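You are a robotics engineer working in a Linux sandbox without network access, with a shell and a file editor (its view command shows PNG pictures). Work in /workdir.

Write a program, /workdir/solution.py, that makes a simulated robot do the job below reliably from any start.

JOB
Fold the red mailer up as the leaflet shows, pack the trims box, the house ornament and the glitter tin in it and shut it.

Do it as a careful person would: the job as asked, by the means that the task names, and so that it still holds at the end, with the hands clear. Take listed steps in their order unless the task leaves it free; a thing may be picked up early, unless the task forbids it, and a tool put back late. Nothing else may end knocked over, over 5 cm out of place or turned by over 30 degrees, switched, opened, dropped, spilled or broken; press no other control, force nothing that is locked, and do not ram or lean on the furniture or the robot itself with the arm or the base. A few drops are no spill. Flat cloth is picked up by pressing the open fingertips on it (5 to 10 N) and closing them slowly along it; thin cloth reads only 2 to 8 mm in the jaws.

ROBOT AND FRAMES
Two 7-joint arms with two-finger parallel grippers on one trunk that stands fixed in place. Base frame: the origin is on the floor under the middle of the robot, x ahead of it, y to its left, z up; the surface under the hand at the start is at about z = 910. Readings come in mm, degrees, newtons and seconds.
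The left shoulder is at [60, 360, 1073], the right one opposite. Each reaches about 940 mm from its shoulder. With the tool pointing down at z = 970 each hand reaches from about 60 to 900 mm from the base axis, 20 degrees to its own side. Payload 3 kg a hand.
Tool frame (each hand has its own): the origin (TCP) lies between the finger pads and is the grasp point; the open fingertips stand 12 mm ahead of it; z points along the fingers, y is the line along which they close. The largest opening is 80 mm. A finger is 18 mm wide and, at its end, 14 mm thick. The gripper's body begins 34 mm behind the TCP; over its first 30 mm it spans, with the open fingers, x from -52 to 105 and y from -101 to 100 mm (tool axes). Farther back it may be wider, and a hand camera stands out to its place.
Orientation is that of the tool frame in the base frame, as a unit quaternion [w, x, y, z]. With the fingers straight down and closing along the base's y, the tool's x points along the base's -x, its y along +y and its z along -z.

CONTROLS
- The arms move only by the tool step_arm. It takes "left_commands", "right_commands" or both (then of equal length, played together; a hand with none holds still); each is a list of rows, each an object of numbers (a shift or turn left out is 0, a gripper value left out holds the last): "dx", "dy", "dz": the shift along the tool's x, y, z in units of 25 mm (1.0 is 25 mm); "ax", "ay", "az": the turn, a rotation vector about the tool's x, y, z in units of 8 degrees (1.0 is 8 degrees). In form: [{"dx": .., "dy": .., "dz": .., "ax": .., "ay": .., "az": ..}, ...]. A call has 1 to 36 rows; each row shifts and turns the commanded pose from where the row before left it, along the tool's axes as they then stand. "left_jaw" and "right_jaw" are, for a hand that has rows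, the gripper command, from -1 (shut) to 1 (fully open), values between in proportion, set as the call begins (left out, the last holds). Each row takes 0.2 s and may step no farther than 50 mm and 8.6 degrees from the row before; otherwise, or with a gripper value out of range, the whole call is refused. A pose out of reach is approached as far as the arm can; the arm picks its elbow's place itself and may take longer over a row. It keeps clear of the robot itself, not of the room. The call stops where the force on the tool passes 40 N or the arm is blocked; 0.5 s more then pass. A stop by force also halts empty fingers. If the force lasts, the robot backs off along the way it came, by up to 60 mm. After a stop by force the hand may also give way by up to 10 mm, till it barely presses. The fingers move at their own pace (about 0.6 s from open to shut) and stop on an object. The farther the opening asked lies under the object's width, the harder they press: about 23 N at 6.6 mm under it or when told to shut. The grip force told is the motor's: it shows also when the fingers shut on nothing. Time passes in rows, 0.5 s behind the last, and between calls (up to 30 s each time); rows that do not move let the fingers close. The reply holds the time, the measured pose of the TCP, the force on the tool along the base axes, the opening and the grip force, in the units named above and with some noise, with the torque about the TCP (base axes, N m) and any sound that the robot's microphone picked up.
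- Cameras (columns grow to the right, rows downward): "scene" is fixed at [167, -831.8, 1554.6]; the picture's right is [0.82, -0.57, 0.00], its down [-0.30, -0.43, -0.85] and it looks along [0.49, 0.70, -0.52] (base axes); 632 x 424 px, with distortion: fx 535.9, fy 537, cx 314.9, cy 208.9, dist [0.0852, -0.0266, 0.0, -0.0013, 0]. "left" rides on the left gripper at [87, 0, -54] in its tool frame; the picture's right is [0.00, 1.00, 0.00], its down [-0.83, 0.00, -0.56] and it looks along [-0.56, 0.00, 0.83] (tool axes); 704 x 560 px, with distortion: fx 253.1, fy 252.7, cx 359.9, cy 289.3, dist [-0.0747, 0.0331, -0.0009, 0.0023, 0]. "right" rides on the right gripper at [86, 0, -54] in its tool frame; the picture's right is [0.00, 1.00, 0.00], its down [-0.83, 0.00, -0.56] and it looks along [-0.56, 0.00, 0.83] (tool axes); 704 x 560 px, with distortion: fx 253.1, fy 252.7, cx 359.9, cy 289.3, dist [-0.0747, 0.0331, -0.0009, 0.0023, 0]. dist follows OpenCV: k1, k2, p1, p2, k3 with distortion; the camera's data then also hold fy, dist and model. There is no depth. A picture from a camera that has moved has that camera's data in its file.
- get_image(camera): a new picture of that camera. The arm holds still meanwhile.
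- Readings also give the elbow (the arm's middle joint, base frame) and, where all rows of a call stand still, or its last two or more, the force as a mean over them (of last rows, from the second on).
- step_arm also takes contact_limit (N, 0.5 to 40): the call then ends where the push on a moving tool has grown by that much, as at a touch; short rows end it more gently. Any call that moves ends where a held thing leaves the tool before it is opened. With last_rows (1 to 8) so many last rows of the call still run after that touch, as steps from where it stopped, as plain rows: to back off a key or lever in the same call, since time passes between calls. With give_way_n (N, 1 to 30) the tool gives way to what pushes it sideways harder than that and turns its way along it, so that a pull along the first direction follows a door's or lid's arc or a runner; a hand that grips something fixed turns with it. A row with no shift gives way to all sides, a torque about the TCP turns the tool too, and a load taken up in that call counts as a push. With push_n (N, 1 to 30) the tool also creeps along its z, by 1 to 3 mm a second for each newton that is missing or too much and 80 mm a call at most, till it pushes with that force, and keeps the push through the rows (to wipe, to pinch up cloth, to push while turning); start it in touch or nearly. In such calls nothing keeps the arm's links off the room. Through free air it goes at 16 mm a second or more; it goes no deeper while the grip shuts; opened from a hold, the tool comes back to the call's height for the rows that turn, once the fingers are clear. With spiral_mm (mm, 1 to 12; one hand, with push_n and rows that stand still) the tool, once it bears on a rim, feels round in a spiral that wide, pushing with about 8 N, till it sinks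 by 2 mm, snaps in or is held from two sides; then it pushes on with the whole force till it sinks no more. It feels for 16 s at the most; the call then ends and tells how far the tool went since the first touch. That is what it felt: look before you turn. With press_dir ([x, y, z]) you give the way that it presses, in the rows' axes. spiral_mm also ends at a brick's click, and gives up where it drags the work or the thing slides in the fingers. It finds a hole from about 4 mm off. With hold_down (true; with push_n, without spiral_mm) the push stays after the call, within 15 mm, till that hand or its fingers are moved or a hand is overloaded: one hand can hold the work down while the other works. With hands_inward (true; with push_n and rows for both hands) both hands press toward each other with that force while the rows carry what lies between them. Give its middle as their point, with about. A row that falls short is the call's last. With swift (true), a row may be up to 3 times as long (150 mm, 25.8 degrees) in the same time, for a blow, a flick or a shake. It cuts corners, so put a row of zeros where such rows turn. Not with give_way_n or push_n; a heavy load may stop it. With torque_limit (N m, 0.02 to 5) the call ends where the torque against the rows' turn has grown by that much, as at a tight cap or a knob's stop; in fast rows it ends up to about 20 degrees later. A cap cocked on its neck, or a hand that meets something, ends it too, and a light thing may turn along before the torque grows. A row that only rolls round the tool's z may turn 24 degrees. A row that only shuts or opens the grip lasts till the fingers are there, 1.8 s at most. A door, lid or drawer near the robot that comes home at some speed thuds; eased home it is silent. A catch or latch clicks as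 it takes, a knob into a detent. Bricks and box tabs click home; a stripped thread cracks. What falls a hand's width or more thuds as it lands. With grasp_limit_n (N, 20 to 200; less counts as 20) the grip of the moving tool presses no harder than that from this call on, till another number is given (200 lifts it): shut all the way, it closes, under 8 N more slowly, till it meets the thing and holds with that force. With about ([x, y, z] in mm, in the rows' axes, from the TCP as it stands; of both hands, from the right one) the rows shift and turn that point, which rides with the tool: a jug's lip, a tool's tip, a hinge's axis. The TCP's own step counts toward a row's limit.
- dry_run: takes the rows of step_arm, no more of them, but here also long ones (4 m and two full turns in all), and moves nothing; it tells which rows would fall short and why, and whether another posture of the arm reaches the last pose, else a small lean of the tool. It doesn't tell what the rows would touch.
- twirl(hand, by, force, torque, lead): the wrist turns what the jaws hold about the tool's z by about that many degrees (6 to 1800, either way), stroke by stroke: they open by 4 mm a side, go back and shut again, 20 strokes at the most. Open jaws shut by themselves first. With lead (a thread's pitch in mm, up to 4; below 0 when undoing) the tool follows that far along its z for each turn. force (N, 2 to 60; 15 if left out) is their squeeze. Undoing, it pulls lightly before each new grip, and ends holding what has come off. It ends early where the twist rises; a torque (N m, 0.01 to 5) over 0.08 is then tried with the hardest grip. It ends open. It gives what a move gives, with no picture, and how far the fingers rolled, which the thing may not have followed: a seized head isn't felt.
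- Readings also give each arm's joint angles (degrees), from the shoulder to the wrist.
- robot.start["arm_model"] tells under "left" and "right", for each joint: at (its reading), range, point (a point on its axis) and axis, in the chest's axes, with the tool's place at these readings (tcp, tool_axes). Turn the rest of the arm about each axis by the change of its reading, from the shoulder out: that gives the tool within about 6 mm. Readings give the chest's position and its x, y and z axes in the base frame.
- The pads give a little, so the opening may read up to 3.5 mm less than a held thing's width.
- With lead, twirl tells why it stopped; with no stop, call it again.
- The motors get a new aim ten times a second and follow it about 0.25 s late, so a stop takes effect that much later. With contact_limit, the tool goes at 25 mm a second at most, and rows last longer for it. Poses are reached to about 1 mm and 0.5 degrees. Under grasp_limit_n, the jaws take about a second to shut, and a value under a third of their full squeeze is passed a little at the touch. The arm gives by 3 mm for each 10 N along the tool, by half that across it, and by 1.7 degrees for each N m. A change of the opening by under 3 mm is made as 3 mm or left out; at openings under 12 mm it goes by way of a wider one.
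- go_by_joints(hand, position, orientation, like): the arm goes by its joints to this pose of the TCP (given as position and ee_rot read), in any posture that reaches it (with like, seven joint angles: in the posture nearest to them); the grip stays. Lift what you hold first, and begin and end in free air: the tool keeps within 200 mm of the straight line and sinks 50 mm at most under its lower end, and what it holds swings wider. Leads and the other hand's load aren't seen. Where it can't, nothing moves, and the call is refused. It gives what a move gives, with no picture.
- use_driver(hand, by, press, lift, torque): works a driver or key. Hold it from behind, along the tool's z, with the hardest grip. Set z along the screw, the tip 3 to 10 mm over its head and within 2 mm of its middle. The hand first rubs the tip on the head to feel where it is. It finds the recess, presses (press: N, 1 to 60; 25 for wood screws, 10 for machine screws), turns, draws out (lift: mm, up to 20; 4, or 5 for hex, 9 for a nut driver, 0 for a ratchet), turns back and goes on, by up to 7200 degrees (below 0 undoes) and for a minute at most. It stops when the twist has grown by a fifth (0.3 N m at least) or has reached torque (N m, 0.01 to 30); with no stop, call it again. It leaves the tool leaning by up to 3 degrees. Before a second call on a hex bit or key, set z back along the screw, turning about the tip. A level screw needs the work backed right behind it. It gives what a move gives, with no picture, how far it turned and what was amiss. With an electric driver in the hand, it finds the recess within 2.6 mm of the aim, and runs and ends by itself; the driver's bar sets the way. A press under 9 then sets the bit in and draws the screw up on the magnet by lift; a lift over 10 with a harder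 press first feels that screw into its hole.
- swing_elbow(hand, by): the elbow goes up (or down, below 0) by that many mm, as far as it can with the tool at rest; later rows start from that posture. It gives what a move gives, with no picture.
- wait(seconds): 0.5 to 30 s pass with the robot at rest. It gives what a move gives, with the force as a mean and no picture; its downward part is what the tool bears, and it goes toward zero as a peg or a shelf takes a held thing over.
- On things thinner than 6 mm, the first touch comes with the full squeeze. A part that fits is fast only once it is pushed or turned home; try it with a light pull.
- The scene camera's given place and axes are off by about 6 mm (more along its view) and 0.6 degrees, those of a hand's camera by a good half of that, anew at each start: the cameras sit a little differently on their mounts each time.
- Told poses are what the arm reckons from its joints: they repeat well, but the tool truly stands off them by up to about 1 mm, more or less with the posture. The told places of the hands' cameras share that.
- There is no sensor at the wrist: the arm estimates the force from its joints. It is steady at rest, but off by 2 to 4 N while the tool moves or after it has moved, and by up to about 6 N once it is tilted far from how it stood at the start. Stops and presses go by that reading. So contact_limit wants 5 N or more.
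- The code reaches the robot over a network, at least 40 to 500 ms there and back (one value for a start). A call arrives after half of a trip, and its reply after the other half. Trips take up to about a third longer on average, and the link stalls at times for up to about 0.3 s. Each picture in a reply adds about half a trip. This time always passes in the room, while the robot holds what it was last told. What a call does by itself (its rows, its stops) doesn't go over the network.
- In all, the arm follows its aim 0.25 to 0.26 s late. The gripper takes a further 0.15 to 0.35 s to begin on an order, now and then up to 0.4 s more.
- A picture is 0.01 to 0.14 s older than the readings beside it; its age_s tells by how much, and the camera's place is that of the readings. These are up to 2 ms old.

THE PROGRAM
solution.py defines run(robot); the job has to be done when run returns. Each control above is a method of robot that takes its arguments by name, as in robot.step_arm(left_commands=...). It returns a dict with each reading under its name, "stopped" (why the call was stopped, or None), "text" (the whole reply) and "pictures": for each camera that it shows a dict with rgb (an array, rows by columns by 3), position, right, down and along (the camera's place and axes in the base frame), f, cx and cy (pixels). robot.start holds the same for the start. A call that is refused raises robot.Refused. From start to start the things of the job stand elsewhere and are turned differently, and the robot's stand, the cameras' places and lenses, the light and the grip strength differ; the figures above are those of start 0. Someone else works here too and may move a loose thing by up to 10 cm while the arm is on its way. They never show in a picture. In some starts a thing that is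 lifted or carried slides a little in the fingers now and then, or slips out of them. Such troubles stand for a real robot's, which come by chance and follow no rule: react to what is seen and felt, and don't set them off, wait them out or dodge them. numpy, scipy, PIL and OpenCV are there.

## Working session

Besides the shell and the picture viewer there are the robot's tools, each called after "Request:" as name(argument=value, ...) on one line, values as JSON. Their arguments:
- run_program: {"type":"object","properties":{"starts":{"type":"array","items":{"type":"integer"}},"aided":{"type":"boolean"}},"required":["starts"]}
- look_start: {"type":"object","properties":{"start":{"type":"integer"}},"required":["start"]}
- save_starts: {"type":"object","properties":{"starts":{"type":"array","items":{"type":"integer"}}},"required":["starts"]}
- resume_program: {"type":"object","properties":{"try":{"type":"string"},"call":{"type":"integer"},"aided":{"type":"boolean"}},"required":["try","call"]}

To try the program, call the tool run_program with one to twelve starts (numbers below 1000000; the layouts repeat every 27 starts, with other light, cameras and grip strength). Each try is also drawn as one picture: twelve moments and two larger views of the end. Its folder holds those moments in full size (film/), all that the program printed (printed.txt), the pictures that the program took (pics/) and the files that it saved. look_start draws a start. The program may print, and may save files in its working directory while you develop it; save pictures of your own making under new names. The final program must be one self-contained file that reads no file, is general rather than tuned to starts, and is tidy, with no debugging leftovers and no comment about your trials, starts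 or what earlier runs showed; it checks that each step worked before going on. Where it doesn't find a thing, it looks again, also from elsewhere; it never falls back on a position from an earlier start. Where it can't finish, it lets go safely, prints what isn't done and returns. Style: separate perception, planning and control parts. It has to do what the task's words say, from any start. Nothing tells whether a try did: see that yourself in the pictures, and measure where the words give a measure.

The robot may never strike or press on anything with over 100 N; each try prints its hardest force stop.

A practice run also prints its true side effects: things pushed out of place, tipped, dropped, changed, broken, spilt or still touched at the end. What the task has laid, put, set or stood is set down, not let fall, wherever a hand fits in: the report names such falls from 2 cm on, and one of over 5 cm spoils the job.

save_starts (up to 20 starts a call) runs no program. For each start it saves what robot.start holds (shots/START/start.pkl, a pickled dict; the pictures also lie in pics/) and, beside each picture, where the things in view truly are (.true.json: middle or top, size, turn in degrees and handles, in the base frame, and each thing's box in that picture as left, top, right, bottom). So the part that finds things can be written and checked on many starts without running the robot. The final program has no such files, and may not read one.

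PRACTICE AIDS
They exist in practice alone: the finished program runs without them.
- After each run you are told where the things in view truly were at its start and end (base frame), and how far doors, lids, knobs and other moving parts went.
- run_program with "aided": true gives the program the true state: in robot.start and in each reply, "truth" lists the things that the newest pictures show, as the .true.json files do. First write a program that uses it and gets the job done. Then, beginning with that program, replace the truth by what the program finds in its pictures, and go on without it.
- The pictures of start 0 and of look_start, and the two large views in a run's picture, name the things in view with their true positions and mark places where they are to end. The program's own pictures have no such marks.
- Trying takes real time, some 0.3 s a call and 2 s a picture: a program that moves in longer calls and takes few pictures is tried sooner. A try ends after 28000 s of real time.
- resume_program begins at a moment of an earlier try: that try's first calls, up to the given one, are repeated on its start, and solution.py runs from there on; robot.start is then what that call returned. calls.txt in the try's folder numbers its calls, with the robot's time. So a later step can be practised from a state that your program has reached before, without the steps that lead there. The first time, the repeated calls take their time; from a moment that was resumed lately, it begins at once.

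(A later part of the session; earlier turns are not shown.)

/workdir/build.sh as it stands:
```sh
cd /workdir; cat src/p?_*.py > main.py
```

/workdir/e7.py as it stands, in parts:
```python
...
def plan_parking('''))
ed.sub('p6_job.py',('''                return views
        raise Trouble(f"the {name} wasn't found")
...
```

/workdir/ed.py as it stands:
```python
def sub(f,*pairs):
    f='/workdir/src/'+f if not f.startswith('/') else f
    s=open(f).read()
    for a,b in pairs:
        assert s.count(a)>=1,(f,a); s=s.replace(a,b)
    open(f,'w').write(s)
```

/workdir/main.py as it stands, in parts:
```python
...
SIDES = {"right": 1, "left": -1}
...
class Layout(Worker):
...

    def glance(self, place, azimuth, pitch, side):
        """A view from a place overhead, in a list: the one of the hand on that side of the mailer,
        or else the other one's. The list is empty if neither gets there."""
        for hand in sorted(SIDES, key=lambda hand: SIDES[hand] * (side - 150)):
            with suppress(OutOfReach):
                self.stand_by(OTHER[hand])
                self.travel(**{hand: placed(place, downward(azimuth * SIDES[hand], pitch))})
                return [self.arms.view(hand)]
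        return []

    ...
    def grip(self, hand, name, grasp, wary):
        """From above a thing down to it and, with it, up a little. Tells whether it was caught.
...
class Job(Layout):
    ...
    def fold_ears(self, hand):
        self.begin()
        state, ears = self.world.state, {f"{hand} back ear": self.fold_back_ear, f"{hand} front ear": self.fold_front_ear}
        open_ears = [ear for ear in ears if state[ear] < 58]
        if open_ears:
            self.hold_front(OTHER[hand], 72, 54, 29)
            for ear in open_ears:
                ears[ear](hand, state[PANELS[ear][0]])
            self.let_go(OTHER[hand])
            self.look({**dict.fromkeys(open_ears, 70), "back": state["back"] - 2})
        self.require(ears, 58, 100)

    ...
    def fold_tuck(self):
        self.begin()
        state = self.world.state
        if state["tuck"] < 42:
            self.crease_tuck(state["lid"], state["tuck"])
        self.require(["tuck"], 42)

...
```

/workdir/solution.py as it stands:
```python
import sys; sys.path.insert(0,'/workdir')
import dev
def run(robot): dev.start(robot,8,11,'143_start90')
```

Request:
resume_program(try="143_start90", call=388, aided=true)

```text
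start 90: the program ran to its end; ended at 903 s after 132 calls; force stops 0; side effects: none; picture: runs/144_start90/film.png
truly, at the start (base frame, mm): red mailer middle [557.0, 134.0, 911.0], turned -87.0 degrees; trims box middle [806.0, -61.0, 919.0], turned -106.0 degrees; red mailer inside top [561.0, 134.0, 913.0], turned -87.0 degrees; house ornament middle [693.0, -179.0, 919.0], turned 176.0 degrees; glitter tin middle [803.0, -163.0, 919.0], turned -135.0 degrees; snowy tree middle [565.0, -257.0, 957.0], turned -90.0 degrees; red door gable middle [502.0, -350.0, 975.0], turned -135.0 degrees; snowy tree middle [618.0, -310.0, 957.0], turned -90.0 degrees; blue window gable middle [531.0, -380.0, 975.0], turned -135.0 degrees; red mailer left outer wall middle [549.0, 266.0, 911.0], turned to -0.0 degrees (shut 90.0, open 0.0); red mailer left wall top middle [547.0, 304.0, 911.0], turned to 0.0 degrees (shut 90.0, open 0.0); red mailer left front ear middle [463.0, 248.0, 911.0], turned to -0.0 degrees (shut 90.0, open 0.0); red mailer left inner wall middle [545.0, 340.0, 911.0], turned to 0.0 degrees (shut 90.0, open 0.0); window wall middle [472.0, -320.0, 949.0], turned -135.0 degrees; window wall middle [442.0, -290.0, 949.0], turned -135.0 degrees; red mailer left back ear middle [636.0, 258.0, 911.0], turned to 0.0 degrees (shut 90.0, open 0.0)
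truly, at the end (base frame, mm): red mailer middle [562.0, 197.0, 911.0], turned -89.0 degrees; trims box middle [565.0, 252.0, 922.0], turned -91.0 degrees; red mailer inside top [566.0, 197.0, 913.0], turned -89.0 degrees; house ornament middle [566.0, 143.0, 922.0], turned 92.0 degrees; glitter tin middle [559.0, 198.0, 922.0], turned -135.0 degrees; red mailer left lid wing middle [616.0, 310.0, 1032.0], turned to -0.4 degrees (shut 90.0, open 0.0); red mailer right lid wing middle [619.0, 86.0, 1032.0], turned to -1.0 degrees (shut 90.0, open 0.0); red mailer left wall top middle [561.0, 293.0, 980.0], turned to 89.3 degrees (shut 90.0, open 0.0); red mailer right wall top middle [563.0, 102.0, 980.0], turned to 88.2 degrees (shut 90.0, open 0.0); red mailer left front ear middle [530.0, 292.0, 944.0], turned to 89.5 degrees (shut 90.0, open 0.0); red mailer tuck flap middle [618.0, 198.0, 1115.0], turned to 1.2 degrees (shut 90.0, open 0.0); red mailer left outer wall middle [561.0, 296.0, 946.0], turned to 89.6 degrees (shut 90.0, open 0.0); red mailer right outer wall middle [563.0, 99.0, 946.0], turned to 89.6 degrees (shut 90.0, open 0.0); red mailer left inner wall middle [561.0, 289.0, 946.0], turned to 90.1 degrees (shut 90.0, open 0.0); red mailer right inner wall middle [563.0, 106.0, 946.0], turned to 91.2 degrees (shut 90.0, open 0.0); red mailer lid middle [617.0, 198.0, 1032.0], turned to 0.2 degrees (shut 90.0, open 0.0)
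truly, parts that move: red mailer left outer wall turns from 90 (shut) to 0 (open) degrees: -0 at the start, -0 to 90.4 on the way, 89.6 at the end; red mailer left wall top turns from 90 (shut) to 0 (open) degrees: 0 at the start, -0.1 to 99 on the way, 89.3 at the end; red mailer left front ear turns from 90 (shut) to 0 (open) degrees: -0 at the start, -27.9 to 126.5 on the way, 89.5 at the end; red mailer left inner wall turns from 90 (shut) to 0 (open) degrees: 0 at the start, 0 to 107 on the way, 90.1 at the end; red mailer left back ear turns from 90 (shut) to 0 (open) degrees: 0 at the start, -27.6 to 133.4 on the way, 89.5 at the end; red mailer right outer wall turns from 90 (shut) to 0 (open) degrees: -0 at the start, -1.6 to 90.4 on the way, 89.6 at the end; red mailer right wall top turns from 90 (shut) to 0 (open) degrees: 0 at the start, -0.7 to 98.9 on the way, 88.2 at the end; red mailer right back ear turns from 90 (shut) to 0 (open) degrees: 0 at the start, -27.6 to 134.5 on the way, 89.5 at the end
```

```bash
cd /workdir && grep -aE '^ #|grip|==|MOVED' runs/144_start90/log.txt | grep -av 'check\|look' | sed 's/| \[.*//' | cut -c1-130 | head -32
```

```text
== 8 pack the trims box call 388 t=680
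 #397 trims box True [ 808  -61 -106] err (array([ 1.9, -0.1,  0. , -0.4]), 0) [259.9 242.1   9. ]
 #404 trims box True [ 807  -60 -105] err (array([0.8, 0.6, 0. , 1.5]), 0) [259.9 242.1   9. ]
  .#406 MOVED trims box [ 806  -61  919 -106] -> [ 773  -17  919 -107    0] since 404
  .#406 t=716 pick_up>grip:1946 r p[789 -56 955] F[ 1 -2 -1] w69.9 g0  
 #407 trims box True [ 772  -18 -106] err (array([-0.6, -0.6,  0. ,  1.2]), 0) [215.7 209.5   9. ]
  .#409 t=720 pick_up>grip:1953 r p[ 772  -52 1013] F[ 1 -3  0] w69.9 g0  
 #414 trims box True [ 774  -16 -105] err (array([1. , 0.7, 0. , 2.2]), 0) [215.7 209.5   9. ]
  .#416 t=734 pick_up>grip:1946 r p[755 -16 956] F[ 0 -4 -1] w69.9 g0  
  .#417 t=736 pick_up>grip:1948 r p[766 -15 926] F[-1  0 -1] w69.9 g0  
  .#418 t=739 pick_up>grip:1949 r p[767 -15 927] F[-1 -1 -1] w48.4 g42  HELD[-0.8 -0.3 10.1] tilt 0 
  .#419 MOVED trims box [773 -16 919 -91] -> [762 -15 946 -91   0] since 418
  .#419 t=740 pick_up>grip:1950 r p[755 -15 954] F[ 2 -2 -1] w48.4 g43  HELD[-1.   0.3 10.5] tilt 0 
  .#423 MOVED trims box [762 -15 946 -91] -> [705 -62 947 -77   0] since 419
  .#424 MOVED trims box [705 -62 947 -77] -> [717 -60 920 -77   0] since 423
 #428 trims box True [718 -58 -79] err (array([ 1.2,  1.6,  0. , -1.9]), 0) [258.2 153.1   9. ]
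 #433 trims box True [718 -59 -76] err (array([0.8, 0.9, 0. , 1. ]), 0) [258.2 153.1   9. ]
  .#435 t=760 pick_up>grip:1946 r p[714 -60 959] F[1 0 1] w70.2 g0  
 #436 trims box True [717 -60 -75] err (array([-0. ,  0.4,  0. ,  2.1]), 0) [258.2 153.1   9. ]
  .#437 t=763 pick_up>grip:1948 r p[716 -60 927] F[ 1 -1  0] w70.2 g0  
  .#438 t=765 pick_up>grip:1949 r p[716 -60 927] F[ 1 -1  0] w48.1 g42  HELD[ 0.1 -0.4  8.2] tilt 0 
  .#439 MOVED trims box [717 -60 919 -77] -> [715 -60 951 -77   0] since 438
  .#439 t=766 pick_up>grip:1950 r p[714 -60 959] F[-1 -2 -1] w48.1 g42  HELD[-0.4 -0.1  7.9] tilt 0 
  .#442 MOVED trims box [715 -60 951 -77] -> [ 563  233 1017  -90   20] since 439
  .#446 MOVED trims box [ 563  233 1016  -90] -> [564 245 933 -90  20] since 444
  .#447 MOVED trims box [564 245 933 -90] -> [564 250 922 -90   0] since 446
 #452 trims box True [565 253 -90] err (array([1.4, 1.2, 0. , 1. ]), 0) [-55.2   2.9  12. ]
== 9 pack the house ornament call 458 t=798
 #464 house ornament True [ 692 -179  176] err (array([-0.8,  0.2,  0. , -0.2]), 0) [377.8 129.4   9. ]
  .#466 t=812 pick_up>grip:1946 r p[ 693 -177  959] F[ 0 -2 -1] w70.2 g0  
 #467 house ornament True [ 692 -180  176] err (array([-0.9, -0.9,  0. ,  0. ]), 0) [377.8 129.4   9. ]
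  .#468 t=814 pick_up>grip:1948 r p[ 693 -175  927] F[ 1 -1  1] w70.2 g0  
```

```bash
cd /workdir && awk 'length>120{print FILENAME":"FNR": "length}' src/*.py; python -m pyflakes main.py 2>&1 | head; python - <<'E'
import ast,re
s=open('/workdir/main.py').read(); t=ast.parse(s)
names=[n.name for n in ast.walk(t) if isinstance(n,(ast.FunctionDef,ast.ClassDef))]
for n in t.body:
    if isinstance(n,ast.Assign):
        for x in ast.walk(n.targets[0]):
            if isinstance(x,ast.Name): names.append(x.id)
    if isinstance(n,(ast.Import,ast.ImportFrom)): names+=[(a.asname or a.name) for a in n.names]
for n in sorted(set(names)):
    if len(re.findall(r'\b'+n+r'\b',s))<2: print('unused',n)
for f in ast.walk(t):
    if isinstance(f,ast.FunctionDef):
        used={x.id for x in ast.walk(f) if isinstance(x,ast.Name) and isinstance(x.ctx,ast.Load)}
        for a in f.args.args:
            if a.arg not in used and a.arg!='self': print('unused arg',f.name,a.arg)
        for x in ast.walk(f):
            if isinstance(x,ast.Name) and isinstance(x.ctx,ast.Store) and x.id not in used and x.id!='_': print('unused var',f.name,x.id)
print(len(s.splitlines()))
E
cat src/p1_model.py
```

```text
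src/p7_fold.py:110: 122
python3.13: No module named pyflakes
unused __call__
unused run
2517
"""Fold a roll-end mailer, pack three things in it and shut it, with two arms.

Lengths are in mm, angles in degrees, poses are 4 x 4 matrices. The mailer's frame has its origin
under the middle of the base panel, with u (x) to the right, v (y) toward the lid and z up.
The parts of this file: models, perception, planning, control and the job's steps.
"""
import itertools
import re
from contextlib import suppress
from functools import partial

import cv2
import numpy as np
from scipy import ndimage
from scipy.spatial.transform import Rotation

SIDES = {"right": 1, "left": -1}


class Trouble(Exception):
    """A step did not go as planned."""


# =================================================================================================
# Models: poses, the mailer, the things and the hand
# =================================================================================================

def sin(angle):
    return np.sin(np.radians(angle))


def cos(angle):
    return np.cos(np.radians(angle))


def bearing(x, y):
    return np.degrees(np.arctan2(y, x))


def wrap(angle, period=360):
    return (angle + period / 2) % period - period / 2


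def shift(x=0.0, y=0.0, z=0.0):
    pose = np.eye(4)
    pose[:3, 3] = x, y, z
    return pose


def turn(axis, angle, about=(0, 0, 0)):
    """A turn about the line along "x", "y" or "z" through the given point."""
    i, j = {"x": (1, 2), "y": (2, 0), "z": (0, 1)}[axis]
    pose = np.eye(4)
    pose[i, i] = pose[j, j] = cos(angle)
    pose[j, i], pose[i, j] = sin(angle), -sin(angle)
    pose[:3, 3] = about - pose[:3, :3] @ about
    return pose


def make_pose(position, axes):
    pose = shift(*position)
    pose[:3, :3] = axes[:3, :3]
    return pose


def inverse(pose):
    return make_pose(-pose[:3, :3].T @ pose[:3, 3], pose[:3, :3].T)


def apply(pose, points):
    return np.asarray(points, float) @ pose[:3, :3].T + pose[:3, 3]


def flat_pose(x, y, z, yaw):
    return shift(x, y, z) @ turn("z", yaw)


def yaw_of(pose):
    return bearing(pose[0, 0], pose[1, 0])


def mirrored(pose, side):
    """A tool pose written for the mailer's right side (1), on the given side."""
    return np.diag([side, 1.0, 1, 1]) @ pose @ np.diag([1.0, side, 1, 1])


def downward(azimuth, pitch=0.0, roll=0.0):
    """The hand pointing down, its camera toward the azimuth. Pitch leans its top toward the
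    camera, roll leans it toward the tool's y."""
    return turn("z", azimuth) @ np.diag([1.0, -1, -1, 1]) @ turn("y", -pitch) @ turn("x", roll)


def pointing(z, x):
    """The hand with its fingers along z and its camera toward x."""
    return make_pose((0, 0, 0), np.column_stack([x, np.cross(z, x), z]))


def placed(point, axes, tool_point=(0, 0, 0)):
    """The tool pose with these axes that has its tool_point at the point."""
    return make_pose(point - axes[:3, :3] @ tool_point, axes)


def backed(pose, distance):
    return pose @ shift(z=-distance)


def raised(pose, height):
    return shift(z=height) @ pose


CARD = 3.0                                       # thickness; the creases lie in its middle
FRONT_V, BACK_V, LID_V, TUCK_V = -54.1, 54.1, 122.1, 226.0
EAR_U, WING_U, OUTER_U, TOP_U, INNER_U, END_U = 94.9, 86.7, 98.3, 166.2, 173.1, 238.5
FRONT_HEIGHT = 67.3


def blank_panels():
    """name: (parent, the crease's axis, its place, its sense, outline) of the flat blank."""
    def strip(u, v0, v1):
        return [(-u, v0), (u, v0), (u, v1), (-u, v1)]

    panels = {
        "base": (None, "x", 0, 0, strip(OUTER_U, FRONT_V, BACK_V)),
        "front": ("base", "x", FRONT_V, -1, strip(EAR_U, FRONT_V - FRONT_HEIGHT, FRONT_V)),
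        "back": ("base", "x", BACK_V, 1, strip(EAR_U, BACK_V, LID_V)),
        "lid": ("back", "x", LID_V, 1, strip(WING_U, LID_V, TUCK_V)),
        "tuck": ("lid", "x", TUCK_V, 1, [(-82, TUCK_V), (82, TUCK_V), (82, 270), (76, 281),
                                         (65, 286.6), (-65, 286.6), (-76, 281), (-82, 270)]),
    }
    ear = [(EAR_U, 57), (144.3, 57), (144.3, 103.7), (118, 118.2), (EAR_U, 119.3)]
    flaps = {
        "front ear": ("front", EAR_U, [(u, -v) for u, v in ear]),
        "back ear": ("back", EAR_U, ear),
        "wing": ("lid", WING_U, [(WING_U, 123), (105, 127.6), (123, 140), (136, 153.5), (145.3, 168.5),
                                 (145.3, 198), (WING_U, 219.3)]),
        "outer": ("base", OUTER_U, [(OUTER_U, -55.4), (TOP_U, -55.4), (TOP_U, 55.4),
                                    (OUTER_U, 55.4)]),
        "top": ("outer", TOP_U, [(TOP_U, -51.4), (INNER_U, -51.4), (INNER_U, 51.4), (TOP_U, 51.4)]),
        "inner": ("top", INNER_U, [(INNER_U, -51.4), (END_U, -47.9), (END_U, 47.9), (INNER_U, 51.4)]),
    }
    for (side, sign), (name, (parent, u, outline)) in itertools.product(SIDES.items(), flaps.items()):
        parent = f"{side} {parent}" if parent in flaps else parent
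        panels[f"{side} {name}"] = (parent, "y", sign * u, -sign, [(sign * a, b) for a, b in outline])
    return panels


PANELS = blank_panels()
CREASES = list(PANELS)[1:]


def hangs_on(panel, crease):
    return panel is not None and (panel == crease or hangs_on(PANELS[panel][0], crease))


BEYOND = {crease: np.array([hangs_on(panel, crease) for panel in PANELS]) for crease in CREASES}


def rolled_side(side):
    """The angles of that side's creases once its wall is rolled in."""
    return {f"{side} {name}": 89.5 for name in ("outer", "top", "inner", "front ear", "back ear")}


def crease_turn(name, angle):
    """How a panel moves against its parent when its crease is folded by the angle."""
    _, axis, place, sense, _ = PANELS[name]
    about = (0, place, CARD / 2) if axis == "x" else (place, 0, CARD / 2)
    return turn(axis, sense * angle, about)


def mailer_pose(state):
    return flat_pose(state["x"], state["y"], state["z"], state["yaw"])


def panel_poses(state):
    """The poses of all panels, from a state that holds x, y, z, yaw and the creases' angles."""
    poses = {"base": mailer_pose(state)}
    for name in CREASES:
        poses[name] = poses[PANELS[name][0]] @ crease_turn(name, state[name])
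    return np.array(list(poses.values()))


THING_HEIGHT = 18.0
THINGS = {                                       # outlines seen from above; the width is along x
    "trims box": [(-25, -40), (25, -40), (25, 40), (-25, 40)],
    "house ornament": [(-25, -37.5), (25, -37.5), (25, 12.5), (0, 37.5), (-25, 12.5)],
    "glitter tin": [(26 * cos(a), 26 * sin(a)) for a in range(0, 360, 20)],
}

TIP = 12.0                                       # the fingertips stand this far ahead of the TCP
FINGER = 14.0                                    # a fingertip's thickness
HALF_FINGER = 9.0                                # half of its width
OPEN = 80.0
WRIST = 220.0                                    # the wrist lies this far behind the TCP


def corners(xs, ys, zs):
    return list(itertools.product(xs, ys, zs))


def hand_parts(opening):
    """The gripper as convex parts, each given by its corners in the tool frame."""
    parts = [
        corners((-19, 19), (-101, 101), (-34,)) + corners((-26, 26), (-98, 98), (-100,)),
        corners((-34, 34), (-90, 90), (-105, -150)),
        corners((-52, -26), (-17, 17), (-45, -82)),
        [(x, y, z) for x, z in ((78, -61), (96, -48), (110, -69), (91, -83)) for y in (-14, 14)],
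        [(x, y, z) for x, z in ((26, -90), (26, -102), (82, -66), (86, -78)) for y in (-6, 6)],
        [(45 * cos(a), 45 * sin(a), z) for a in range(0, 360, 45) for z in (-105, -WRIST - 50)],
    ]
    for s in (1, -1):
        pad, back = s * opening / 2, s * (opening / 2 + FINGER)
        waist = corners((-HALF_FINGER, HALF_FINGER), (pad, back), (-8,))
        parts.append(waist + corners((-HALF_FINGER, HALF_FINGER), (pad, back), (TIP,)))
        parts.append(waist + corners((-10.5, 10.5), (pad + 2 * s, back + 12 * s), (-34,)))
    return [np.array(part, float) for part in parts]


def wire_points(part, count):
    """Points on the lines between all the corners of a convex part."""
    first, second = np.triu_indices(len(part), 1)
    share = np.linspace(0, 1, count)[:, None, None]
    return (part[first] * share + part[second] * (1 - share)).reshape(-1, 3)
```

```bash
cd /workdir && python - <<'E'
import ed
ed.sub('p7_fold.py',("""        state, ears = self.world.state, {f"{hand} back ear": self.fold_back_ear, f"{hand} front ear": self.fold_front_ear}
""","""        state = self.world.state
        ears = {f"{hand} back ear": self.fold_back_ear, f"{hand} front ear": self.fold_front_ear}
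"""))
ed.sub('p6_job.py',("""    def glance(self, place, azimuth, pitch, side):
        \"\"\"A view from a place overhead, in a list: the one of the hand on that side of the mailer,
        or else the other one's. The list is empty if neither gets there.\"\"\"
        for hand in sorted(SIDES, key=lambda hand: SIDES[hand] * (side - 150)):""","""    def glance(self, place, azimuth, pitch, y):
        \"\"\"A view from a place overhead, in a list: by the hand that works at that y, or else by the
        other one. The list is empty if neither gets there.\"\"\"
        for hand in sorted(SIDES, key=lambda hand: SIDES[hand] * (y - 150)):"""))
E
bash build.sh && awk 'length>120' main.py; cp main.py solution.py && cp main.py main_v145.py && rm -rf src_bak10 && cp -r src src_bak10
```

```text
(no output)
```

Request:
run_program(starts=[96,97,98,99,100,101,102,103,104,105,106,107])

```text
start 96: the program ran to its end; ended at 1179 s after 786 calls; force stops 0; side effects: none; picture: runs/145_start96/film.png
truly, at the start (base frame, mm): red mailer middle [728.0, 101.0, 911.0], turned 65.0 degrees; trims box middle [853.0, -226.0, 919.0], turned -95.0 degrees; red mailer inside top [724.0, 103.0, 913.0], turned 65.0 degrees; house ornament middle [662.0, -224.0, 919.0], turned 85.0 degrees; glitter tin middle [771.0, -134.0, 919.0], turned 156.0 degrees; window wall middle [542.0, -340.0, 949.0], turned -135.0 degrees; window wall middle [572.0, -370.0, 949.0], turned -135.0 degrees; red door gable middle [602.0, -400.0, 975.0], turned -135.0 degrees; red mailer right lid wing middle [618.0, 276.0, 911.0], turned to 0.0 degrees (shut 90.0, open 0.0); blue window gable middle [631.0, -429.0, 975.0], turned -135.0 degrees; snowy tree middle [665.0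, -307.0, 957.0], turned -90.0 degrees; wall holder middle [587.0, -385.0, 919.0], turned -135.0 degrees; red mailer lid middle [570.0, 175.0, 911.0], turned to -0.0 degrees (shut 90.0, open 0.0); red mailer right back ear middle [700.0, 245.0, 911.0], turned to 0.0 degrees (shut 90.0, open 0.0); red mailer back wall middle [648.0, 138.0, 911.0], turned to -0.0 degrees (shut 90.0, open 0.0); red mailer tuck flap middle [495.0, 210.0, 911.0], turned to -0.0 degrees (shut 90.0, open 0.0)
truly, at the end (base frame, mm): red mailer middle [615.0, 130.0, 911.0], turned -82.0 degrees; trims box middle [611.0, 185.0, 922.0], turned -84.0 degrees; red mailer inside top [619.0, 130.0, 913.0], turned -82.0 degrees; house ornament middle [662.0, -224.0, 919.0], turned 85.0 degrees; glitter tin middle [756.0, -161.0, 919.0], turned 150.0 degrees; window wall middle [542.0, -340.0, 949.0], turned -135.0 degrees; window wall middle [572.0, -370.0, 949.0], turned -135.0 degrees; red door gable middle [602.0, -400.0, 975.0], turned -135.0 degrees; blue window gable middle [631.0, -429.0, 975.0], turned -135.0 degrees; red mailer left lid wing middle [654.0, 249.0, 1032.0], turned to 0.3 degrees (shut 90.0, open 0.0); church base middle [438.0, -533.0, 951.0], turned -135.0 degrees; wall holder middle [587.0, -385.0, 919.0], turned -135.0 degrees; red mailer left wall top middle [602.0, 224.0, 980.0], turned to 89.0 degrees (shut 90.0, open 0.0); red mailer left front ear middle [571.0, 220.0, 944.0], turned to 89.5 degrees (shut 90.0, open 0.0); red mailer left outer wall middle [601.0, 227.0, 946.0], turned to 89.6 degrees (shut 90.0, open 0.0); red mailer left inner wall middle [602.0, 220.0, 946.0], turned to 90.3 degrees (shut 90.0, open 0.0)
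truly, parts that move: red mailer right lid wing turns from 90 (shut) to 0 (open) degrees: 0 at the start, -1.1 to 1.1 on the way, -0.9 at the end; red mailer lid turns from 90 (shut) to 0 (open) degrees: -0 at the start, -0.4 to 8.9 on the way, 0.2 at the end; red mailer right back ear turns from 90 (shut) to 0 (open) degrees: 0 at the start, -22.1 to 135.1 on the way, 89.5 at the end; red mailer back wall turns from 90 (shut) to 0 (open) degrees: -0 at the start, -0.4 to 146.6 on the way, 89.1 at the end; red mailer tuck flap turns from 90 (shut) to 0 (open) degrees: -0 at the start, -0.1 to 1.5 on the way, 1.2 at the end; red mailer left wall top turns from 90 (shut) to 0 (open) degrees: 0 at the start, 0 to 98.9 on the way, 89 at the end; red mailer left outer wall turns from 90 (shut) to 0 (open) degrees: -0 at the start, -2.2 to 90.4 on the way, 89.6 at the end; red mailer left inner wall turns from 90 (shut) to 0 (open) degrees: 0 at the start, 0 to 109.7 on the way, 90.3 at the end
Trying to pack the house ornament: stopped in row 3 (right hand): the force on the tool changed by as much as was asked.
Trying to pack the house ornament: stopped in row 2 (right hand): the force on the tool changed by as much as was asked.
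Trying to pack the house ornament: stopped in row 3 (right hand): the force on the tool changed by as much as was asked.
Trying to pack the house ornament: stopped in row 2 (right hand): the force on the tool changed by as much as was asked.
Trying to pack the house ornament: stopped in row 2 (right hand): the force on the tool changed by as much as was asked.
Trying to pack the house ornament: stopped in row 2 (right hand): the force on the tool changed by as much as was asked.
Trying to pack the house ornament: stopped in row 2 (right hand): the force on the tool changed by as much as was asked.
Not done: pack the house ornament; pack the glitter tin; fold the lid's wings; fold the tuck flap; shut the lid

start 97: the program ran to its end; ended at 986 s after 636 calls; force stops 0; side effects: none; picture: runs/145_start97/film.png
truly, at the start (base frame, mm): red mailer middle [607.0, 12.0, 911.0], turned -52.0 degrees; trims box middle [613.0, -273.0, 919.0], turned 170.0 degrees; red mailer inside top [610.0, 15.0, 913.0], turned -52.0 degrees; house ornament middle [515.0, -197.0, 919.0], turned 136.0 degrees; glitter tin middle [749.0, -239.0, 919.0], turned 114.0 degrees; snowy tree middle [515.0, -407.0, 957.0], turned -90.0 degrees; snowy tree middle [568.0, -460.0, 957.0], turned -90.0 degrees; red door gable middle [452.0, -500.0, 975.0], turned -135.0 degrees; window wall middle [422.0, -470.0, 949.0], turned -135.0 degrees; window wall middle [392.0, -440.0, 949.0], turned -135.0 degrees; blue window gable middle [481.0, -529.0, 975.0], turned -135.0 degrees; red mailer right front ear middle [611.0, -135.0, 911.0], turned to -0.0 degrees (shut 90.0, open 0.0); red mailer left lid wing middle [676.0, 208.0, 911.0], turned to 0.0 degrees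 (shut 90.0, open 0.0); red mailer left back ear middle [603.0, 159.0, 911.0], turned to 0.0 degrees (shut 90.0, open 0.0); wall holder middle [437.0, -485.0, 919.0], turned -135.0 degrees; red mailer lid middle [745.0, 119.0, 911.0], turned to -0.0 degrees (shut 90.0, open 0.0)
truly, at the end (base frame, mm): red mailer right wall top middle [523.0, -41.0, 980.0], turned to 88.6 degrees (shut 90.0, open 0.0); red mailer left wall top middle [516.0, 150.0, 980.0], turned to 89.3 degrees (shut 90.0, open 0.0); red mailer right front ear middle [493.0, -42.0, 944.0], turned to 89.5 degrees (shut 90.0, open 0.0); red mailer right lid wing middle [525.0, -32.0, 952.0], turned to 91.2 degrees (shut 90.0, open 0.0); red mailer left lid wing middle [518.0, 141.0, 952.0], turned to 91.4 degrees (shut 90.0, open 0.0); red mailer right outer wall middle [523.0, -44.0, 946.0], turned to 89.6 degrees (shut 90.0, open 0.0); red mailer left outer wall middle [516.0, 153.0, 946.0], turned to 89.6 degrees (shut 90.0, open 0.0); red mailer right inner wall middle [523.0, -37.0, 946.0], turned to 90.8 degrees (shut 90.0, open 0.0); red mailer left inner wall middle [516.0, 146.0, 946.0], turned to 90.1 degrees (shut 90.0, open 0.0); red mailer lid middle [520.0, 55.0, 977.0], turned to 91.4 degrees (shut 90.0, open 0.0); red mailer front wall middle [465.0, 53.0, 945.0], turned to 89.3 degrees (shut 90.0, open 0.0); red mailer tuck flap middle [468.0, 53.0, 944.0], turned to 88.2 degrees (shut 90.0, open 0.0); dishwasher tablet middle [573.0, 311.0, 917.0], turned -61.0 degrees; red mailer back wall middle [573.0, 57.0, 946.0], turned to 91.1 degrees (shut 90.0, open 0.0); dishwasher tablet middle [585.0, 370.0, 917.0], turned -78.0 degrees; dishwasher program dial middle [403.0, 265.0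, 797.0], turned to 0.0 degrees (shut 0.0, open 240.0)
truly, parts that move: red mailer right front ear turns from 90 (shut) to 0 (open) degrees: -0 at the start, -29.4 to 123.3 on the way, 89.5 at the end; red mailer left lid wing turns from 90 (shut) to 0 (open) degrees: 0 at the start, -0.7 to 172 on the way, 91.4 at the end; red mailer left back ear turns from 90 (shut) to 0 (open) degrees: 0 at the start, -26.2 to 136.9 on the way, 89.5 at the end; red mailer lid turns from 90 (shut) to 0 (open) degrees: -0 at the start, -7 to 91.4 on the way, 91.4 at the end; red mailer right outer wall turns from 90 (shut) to 0 (open) degrees: -0 at the start, -1.2 to 90.4 on the way, 89.6 at the end; red mailer right wall top turns from 90 (shut) to 0 (open) degrees: 0 at the start, -0.4 to 98.7 on the way, 88.6 at the end; red mailer front wall turns from 90 (shut) to 0 (open) degrees: 0 at the start, 0 to 147.8 on the way, 89.3 at the end; red mailer right inner wall turns from 90 (shut) to 0 (open) degrees: 0 at the start, 0 to 112.2 on the way, 90.8 at the end
The mailer is folded, packed and shut.

start 98: the program ran to its end; ended at 1017 s after 634 calls; force stops 0; side effects: none; picture: runs/145_start98/film.png
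truly, at the start (base frame, mm): red mailer middle [667.0, 75.0, 911.0], turned -53.0 degrees; trims box middle [633.0, -287.0, 919.0], turned 147.0 degrees; red mailer inside top [670.0, 78.0, 913.0], turned -53.0 degrees; house ornament middle [512.0, -226.0, 919.0], turned 91.0 degrees; glitter tin middle [638.0, -144.0, 919.0], turned -151.0 degrees; window wall middle [392.0, -390.0, 949.0], turned -135.0 degrees; red door gable middle [452.0, -450.0, 975.0], turned -135.0 degrees; snowy tree middle [515.0, -357.0, 957.0], turned -90.0 degrees; window wall middle [422.0, -420.0, 949.0], turned -135.0 degrees; blue window gable middle [481.0, -479.0, 975.0], turned -135.0 degrees; snowy tree middle [568.0, -410.0, 957.0], turned -90.0 degrees; wall holder middle [437.0, -435.0, 919.0], turned -135.0 degrees; red mailer left inner wall middle [541.0, 240.0, 911.0], turned to 0.0 degrees (shut 90.0, open 0.0); red mailer left wall top middle [564.0, 210.0, 911.0], turned to 0.0 degrees (shut 90.0, open 0.0); red mailer left front ear middle [526.0, 117.0, 911.0], turned to -0.0 degrees (shut 90.0, open 0.0); red mailer left outer wall middle [586.0, 181.0, 911.0], turned to -0.0 degrees (shut 90.0, open 0.0)
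truly, at the end (base frame, mm): red mailer right wall top middle [514.0, 0.0, 980.0], turned to 89.9 degrees (shut 90.0, open 0.0); red mailer left wall top middle [517.0, 191.0, 980.0], turned to 90.3 degrees (shut 90.0, open 0.0); red mailer right lid wing middle [516.0, 9.0, 953.0], turned to 91.4 degrees (shut 90.0, open 0.0); red mailer left lid wing middle [519.0, 182.0, 953.0], turned to 91.3 degrees (shut 90.0, open 0.0); red mailer right outer wall middle [514.0, -3.0, 946.0], turned to 89.6 degrees (shut 90.0, open 0.0); red mailer left outer wall middle [518.0, 194.0, 946.0], turned to 89.6 degrees (shut 90.0, open 0.0); red mailer right inner wall middle [514.0, 4.0, 946.0], turned to 89.5 degrees (shut 90.0, open 0.0); red mailer left inner wall middle [517.0, 187.0, 946.0], turned to 89.1 degrees (shut 90.0, open 0.0); red mailer lid middle [516.0, 96.0, 978.0], turned to 90.7 degrees (shut 90.0, open 0.0); red mailer front wall middle [461.0, 96.0, 945.0], turned to 89.2 degrees (shut 90.0, open 0.0); red mailer tuck flap middle [464.0, 96.0, 946.0], turned to 89.0 degrees (shut 90.0, open 0.0); dishwasher tablet middle [570.0, 360.0, 917.0], turned -66.0 degrees; dishwasher tablet middle [585.0, 420.0, 917.0], turned -78.0 degrees; dishwasher program dial middle [403.0, 315.0, 797.0], turned to 0.0 degrees (shut 0.0, open 240.0); dishwasher tablet middle [570.0, 480.0, 917.0], turned -90.0 degrees; dishwasher start button middle [412.0, 32.0, 791.0], slid to -0.0 (shut 0.0, open 2.0)
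truly, parts that move: red mailer left inner wall turns from 90 (shut) to 0 (open) degrees: 0 at the start, 0 to 111.3 on the way, 89.1 at the end; red mailer left wall top turns from 90 (shut) to 0 (open) degrees: 0 at the start, 0 to 99 on the way, 90.3 at the end; red mailer left front ear turns from 90 (shut) to 0 (open) degrees: -0 at the start, -27.2 to 124.8 on the way, 89.5 at the end; red mailer left outer wall turns from 90 (shut) to 0 (open) degrees: -0 at the start, -0 to 90.4 on the way, 89.6 at the end; red mailer right front ear turns from 90 (shut) to 0 (open) degrees: -0 at the start, -27.2 to 127.2 on the way, 89.5 at the end; red mailer left back ear turns from 90 (shut) to 0 (open) degrees: 0 at the start, -26.8 to 133.7 on the way, 89.5 at the end; red mailer front wall turns from 90 (shut) to 0 (open) degrees: 0 at the start, 0 to 146.7 on the way, 89.2 at the end; red mailer left lid wing turns from 90 (shut) to 0 (open) degrees: 0 at the start, -0.5 to 172 on the way, 91.3 at the end
The mailer is folded, packed and shut.

start 99: the program ran to its end; ended at 1382 s after 777 calls; force stops 1, the hardest at 40 N; side effects: none; picture: runs/145_start99/film.png
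truly, at the start (base frame, mm): red mailer middle [577.0, 135.0, 911.0], turned -74.0 degrees; trims box middle [751.0, -64.0, 919.0], turned -100.0 degrees; red mailer inside top [581.0, 136.0, 913.0], turned -74.0 degrees; house ornament middle [500.0, -110.0, 919.0], turned 30.0 degrees; glitter tin middle [661.0, -161.0, 919.0], turned -16.0 degrees; red mailer left front ear middle [461.0, 226.0, 911.0], turned to -0.0 degrees (shut 90.0, open 0.0); red mailer left outer wall middle [541.0, 262.0, 911.0], turned to -0.0 degrees (shut 90.0, open 0.0); red mailer left wall top middle [530.0, 298.0, 911.0], turned to 0.0 degrees (shut 90.0, open 0.0); red door gable middle [502.0, -350.0, 975.0], turned -135.0 degrees; blue window gable middle [531.0, -379.0, 975.0], turned -135.0 degrees; red mailer left inner wall middle [520.0, 334.0, 911.0], turned to 0.0 degrees (shut 90.0, open 0.0); red mailer front wall middle [492.0, 111.0, 911.0], turned to 0.0 degrees (shut 90.0, open 0.0); window wall middle [472.0, -320.0, 949.0], turned -135.0 degrees; snowy tree middle [565.0, -257.0, 957.0], turned -90.0 degrees; window wall middle [442.0, -290.0, 949.0], turned -135.0 degrees; red mailer left back ear middle [628.0, 273.0, 911.0], turned to 0.0 degrees (shut 90.0, open 0.0)
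truly, at the end (base frame, mm): red mailer right wall top middle [560.0, 4.0, 980.0], turned to 89.5 degrees (shut 90.0, open 0.0); red mailer left wall top middle [558.0, 195.0, 980.0], turned to 89.8 degrees (shut 90.0, open 0.0); red mailer left front ear middle [528.0, 195.0, 944.0], turned to 89.5 degrees (shut 90.0, open 0.0); red mailer right lid wing middle [561.0, 14.0, 953.0], turned to 92.3 degrees (shut 90.0, open 0.0); red mailer left lid wing middle [559.0, 186.0, 953.0], turned to 92.4 degrees (shut 90.0, open 0.0); red mailer right outer wall middle [560.0, 1.0, 946.0], turned to 89.6 degrees (shut 90.0, open 0.0); red mailer left outer wall middle [558.0, 198.0, 946.0], turned to 89.6 degrees (shut 90.0, open 0.0); red mailer right inner wall middle [559.0, 8.0, 946.0], turned to 89.9 degrees (shut 90.0, open 0.0); red mailer left inner wall middle [558.0, 191.0, 946.0], turned to 89.6 degrees (shut 90.0, open 0.0); red mailer lid middle [559.0, 100.0, 978.0], turned to 90.4 degrees (shut 90.0, open 0.0); red mailer tuck flap middle [507.0, 99.0, 946.0], turned to 89.2 degrees (shut 90.0, open 0.0); red mailer front wall middle [504.0, 99.0, 945.0], turned to 89.3 degrees (shut 90.0, open 0.0); window wall middle [442.0, -290.0, 949.0], turned -135.0 degrees; snowy tree middle [565.0, -257.0, 957.0], turned -90.0 degrees; window wall middle [472.0, -320.0, 949.0], turned -135.0 degrees; red door gable middle [502.0, -350.0, 975.0], turned -135.0 degrees
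truly, parts that move: red mailer left front ear turns from 90 (shut) to 0 (open) degrees: -0 at the start, -27.7 to 126.8 on the way, 89.5 at the end; red mailer left outer wall turns from 90 (shut) to 0 (open) degrees: -0 at the start, -0.7 to 90.4 on the way, 89.6 at the end; red mailer left wall top turns from 90 (shut) to 0 (open) degrees: 0 at the start, 0 to 99.3 on the way, 89.8 at the end; red mailer left inner wall turns from 90 (shut) to 0 (open) degrees: 0 at the start, -0.1 to 111.3 on the way, 89.6 at the end; red mailer front wall turns from 90 (shut) to 0 (open) degrees: 0 at the start, 0 to 146.8 on the way, 89.3 at the end; red mailer left back ear turns from 90 (shut) to 0 (open) degrees: 0 at the start, -26.3 to 136.8 on the way, 89.5 at the end; red mailer right outer wall turns from 90 (shut) to 0 (open) degrees: -0 at the start, -0.2 to 90.4 on the way, 89.6 at the end; red mailer right wall top turns from 90 (shut) to 0 (open) degrees: 0 at the start, -0.6 to 98.9 on the way, 89.5 at the end
Trying to roll the left wall in: stopped in row 3 (left hand): the force on the tool passed its limit at 40 N (the readings are from after the stop).
Trying to pack the glitter tin: stopped in row 5 (right hand): the force on the tool changed by as much as was asked.
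The mailer is folded, packed and shut.

start 100: the program ran to its end; ended at 1075 s after 676 calls; force stops 0; side effects: none; picture: runs/145_start100/film.png
truly, at the start (base frame, mm): red mailer middle [689.0, 215.0, 911.0], turned -141.0 degrees; trims box middle [748.0, -203.0, 919.0], turned -134.0 degrees; red mailer inside top [691.0, 212.0, 913.0], turned -141.0 degrees; house ornament middle [573.0, -214.0, 919.0], turned -128.0 degrees; glitter tin middle [601.0, -102.0, 919.0], turned -153.0 degrees; snowy tree middle [565.0, -307.0, 957.0], turned -90.0 degrees; snowy tree middle [618.0, -360.0, 957.0], turned -90.0 degrees; red mailer front wall middle [634.0, 284.0, 911.0], turned to 0.0 degrees (shut 90.0, open 0.0); red mailer right front ear middle [542.0, 208.0, 911.0], turned to -0.0 degrees (shut 90.0, open 0.0); dishwasher tablet middle [620.0, 410.0, 917.0], turned -66.0 degrees; red door gable middle [502.0, -400.0, 975.0], turned -135.0 degrees; blue window gable middle [531.0, -430.0, 975.0], turned -135.0 degrees; window wall middle [472.0, -370.0, 949.0], turned -135.0 degrees; red mailer left front ear middle [727.0, 357.0, 911.0], turned to -0.0 degrees (shut 90.0, open 0.0); dishwasher tablet middle [635.0, 470.0, 917.0], turned -78.0 degrees; window wall middle [442.0, -340.0, 949.0], turned -135.0 degrees
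truly, at the end (base frame, mm): red mailer right wall top middle [562.0, 4.0, 980.0], turned to 89.0 degrees (shut 90.0, open 0.0); red mailer left wall top middle [560.0, 194.0, 980.0], turned to 89.3 degrees (shut 90.0, open 0.0); red mailer right front ear middle [532.0, 3.0, 944.0], turned to 89.5 degrees (shut 90.0, open 0.0); red mailer left front ear middle [529.0, 194.0, 944.0], turned to 89.5 degrees (shut 90.0, open 0.0); red mailer right lid wing middle [564.0, 13.0, 953.0], turned to 91.2 degrees (shut 90.0, open 0.0); red mailer left lid wing middle [561.0, 186.0, 953.0], turned to 90.1 degrees (shut 90.0, open 0.0); red mailer right outer wall middle [562.0, 0.0, 946.0], turned to 89.6 degrees (shut 90.0, open 0.0); red mailer left outer wall middle [560.0, 198.0, 946.0], turned to 89.6 degrees (shut 90.0, open 0.0); red mailer right inner wall middle [562.0, 8.0, 946.0], turned to 90.4 degrees (shut 90.0, open 0.0); red mailer left inner wall middle [560.0, 190.0, 946.0], turned to 90.1 degrees (shut 90.0, open 0.0); red mailer lid middle [561.0, 99.0, 978.0], turned to 90.7 degrees (shut 90.0, open 0.0); red mailer front wall middle [507.0, 98.0, 945.0], turned to 89.2 degrees (shut 90.0, open 0.0); red mailer tuck flap middle [510.0, 98.0, 946.0], turned to 89.0 degrees (shut 90.0, open 0.0); dishwasher tablet middle [620.0, 410.0, 917.0], turned -66.0 degrees; window wall middle [442.0, -340.0, 949.0], turned -135.0 degrees; snowy tree middle [565.0, -307.0, 957.0], turned -90.0 degrees
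truly, parts that move: red mailer front wall turns from 90 (shut) to 0 (open) degrees: 0 at the start, 0 to 147.6 on the way, 89.2 at the end; red mailer right front ear turns from 90 (shut) to 0 (open) degrees: -0 at the start, -28.6 to 126.6 on the way, 89.5 at the end; red mailer left front ear turns from 90 (shut) to 0 (open) degrees: -0 at the start, -28.6 to 124.9 on the way, 89.5 at the end; red mailer right back ear turns from 90 (shut) to 0 (open) degrees: 0 at the start, -21 to 133.4 on the way, 89.5 at the end; red mailer right lid wing turns from 90 (shut) to 0 (open) degrees: 0 at the start, -0.6 to 170.7 on the way, 91.2 at the end; red mailer right wall top turns from 90 (shut) to 0 (open) degrees: 0 at the start, -0.7 to 99 on the way, 89 at the end; red mailer right inner wall turns from 90 (shut) to 0 (open) degrees: 0 at the start, 0 to 109.5 on the way, 90.4 at the end; red mailer right outer wall turns from 90 (shut) to 0 (open) degrees: -0 at the start, -1.7 to 90.4 on the way, 89.6 at the end
The mailer is folded, packed and shut.

start 101: the program ran to its end; ended at 1201 s after 656 calls; force stops 1, the hardest at 40 N; side effects: none; picture: runs/145_start101/film.png
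truly, at the start (base frame, mm): red mailer middle [583.0, 140.0, 911.0], turned -72.0 degrees; trims box middle [739.0, -169.0, 919.0], turned -164.0 degrees; red mailer inside top [587.0, 141.0, 913.0], turned -72.0 degrees; house ornament middle [503.0, -93.0, 919.0], turned 23.0 degrees; glitter tin middle [610.0, -235.0, 919.0], turned 158.0 degrees; window wall middle [442.0, -340.0, 949.0], turned -135.0 degrees; snowy tree middle [565.0, -307.0, 957.0], turned -90.0 degrees; window wall middle [472.0, -370.0, 949.0], turned -135.0 degrees; red door gable middle [502.0, -400.0, 975.0], turned -135.0 degrees; blue window gable middle [531.0, -430.0, 975.0], turned -135.0 degrees; snowy tree middle [618.0, -360.0, 957.0], turned -90.0 degrees; wall holder middle [487.0, -385.0, 919.0], turned -135.0 degrees; red mailer front wall middle [499.0, 113.0, 911.0], turned to 0.0 degrees (shut 90.0, open 0.0); red mailer left front ear middle [463.0, 226.0, 911.0], turned to -0.0 degrees (shut 90.0, open 0.0); red mailer left outer wall middle [541.0, 266.0, 911.0], turned to -0.0 degrees (shut 90.0, open 0.0); red mailer right inner wall middle [647.0, -56.0, 911.0], turned to 0.0 degrees (shut 90.0, open 0.0)
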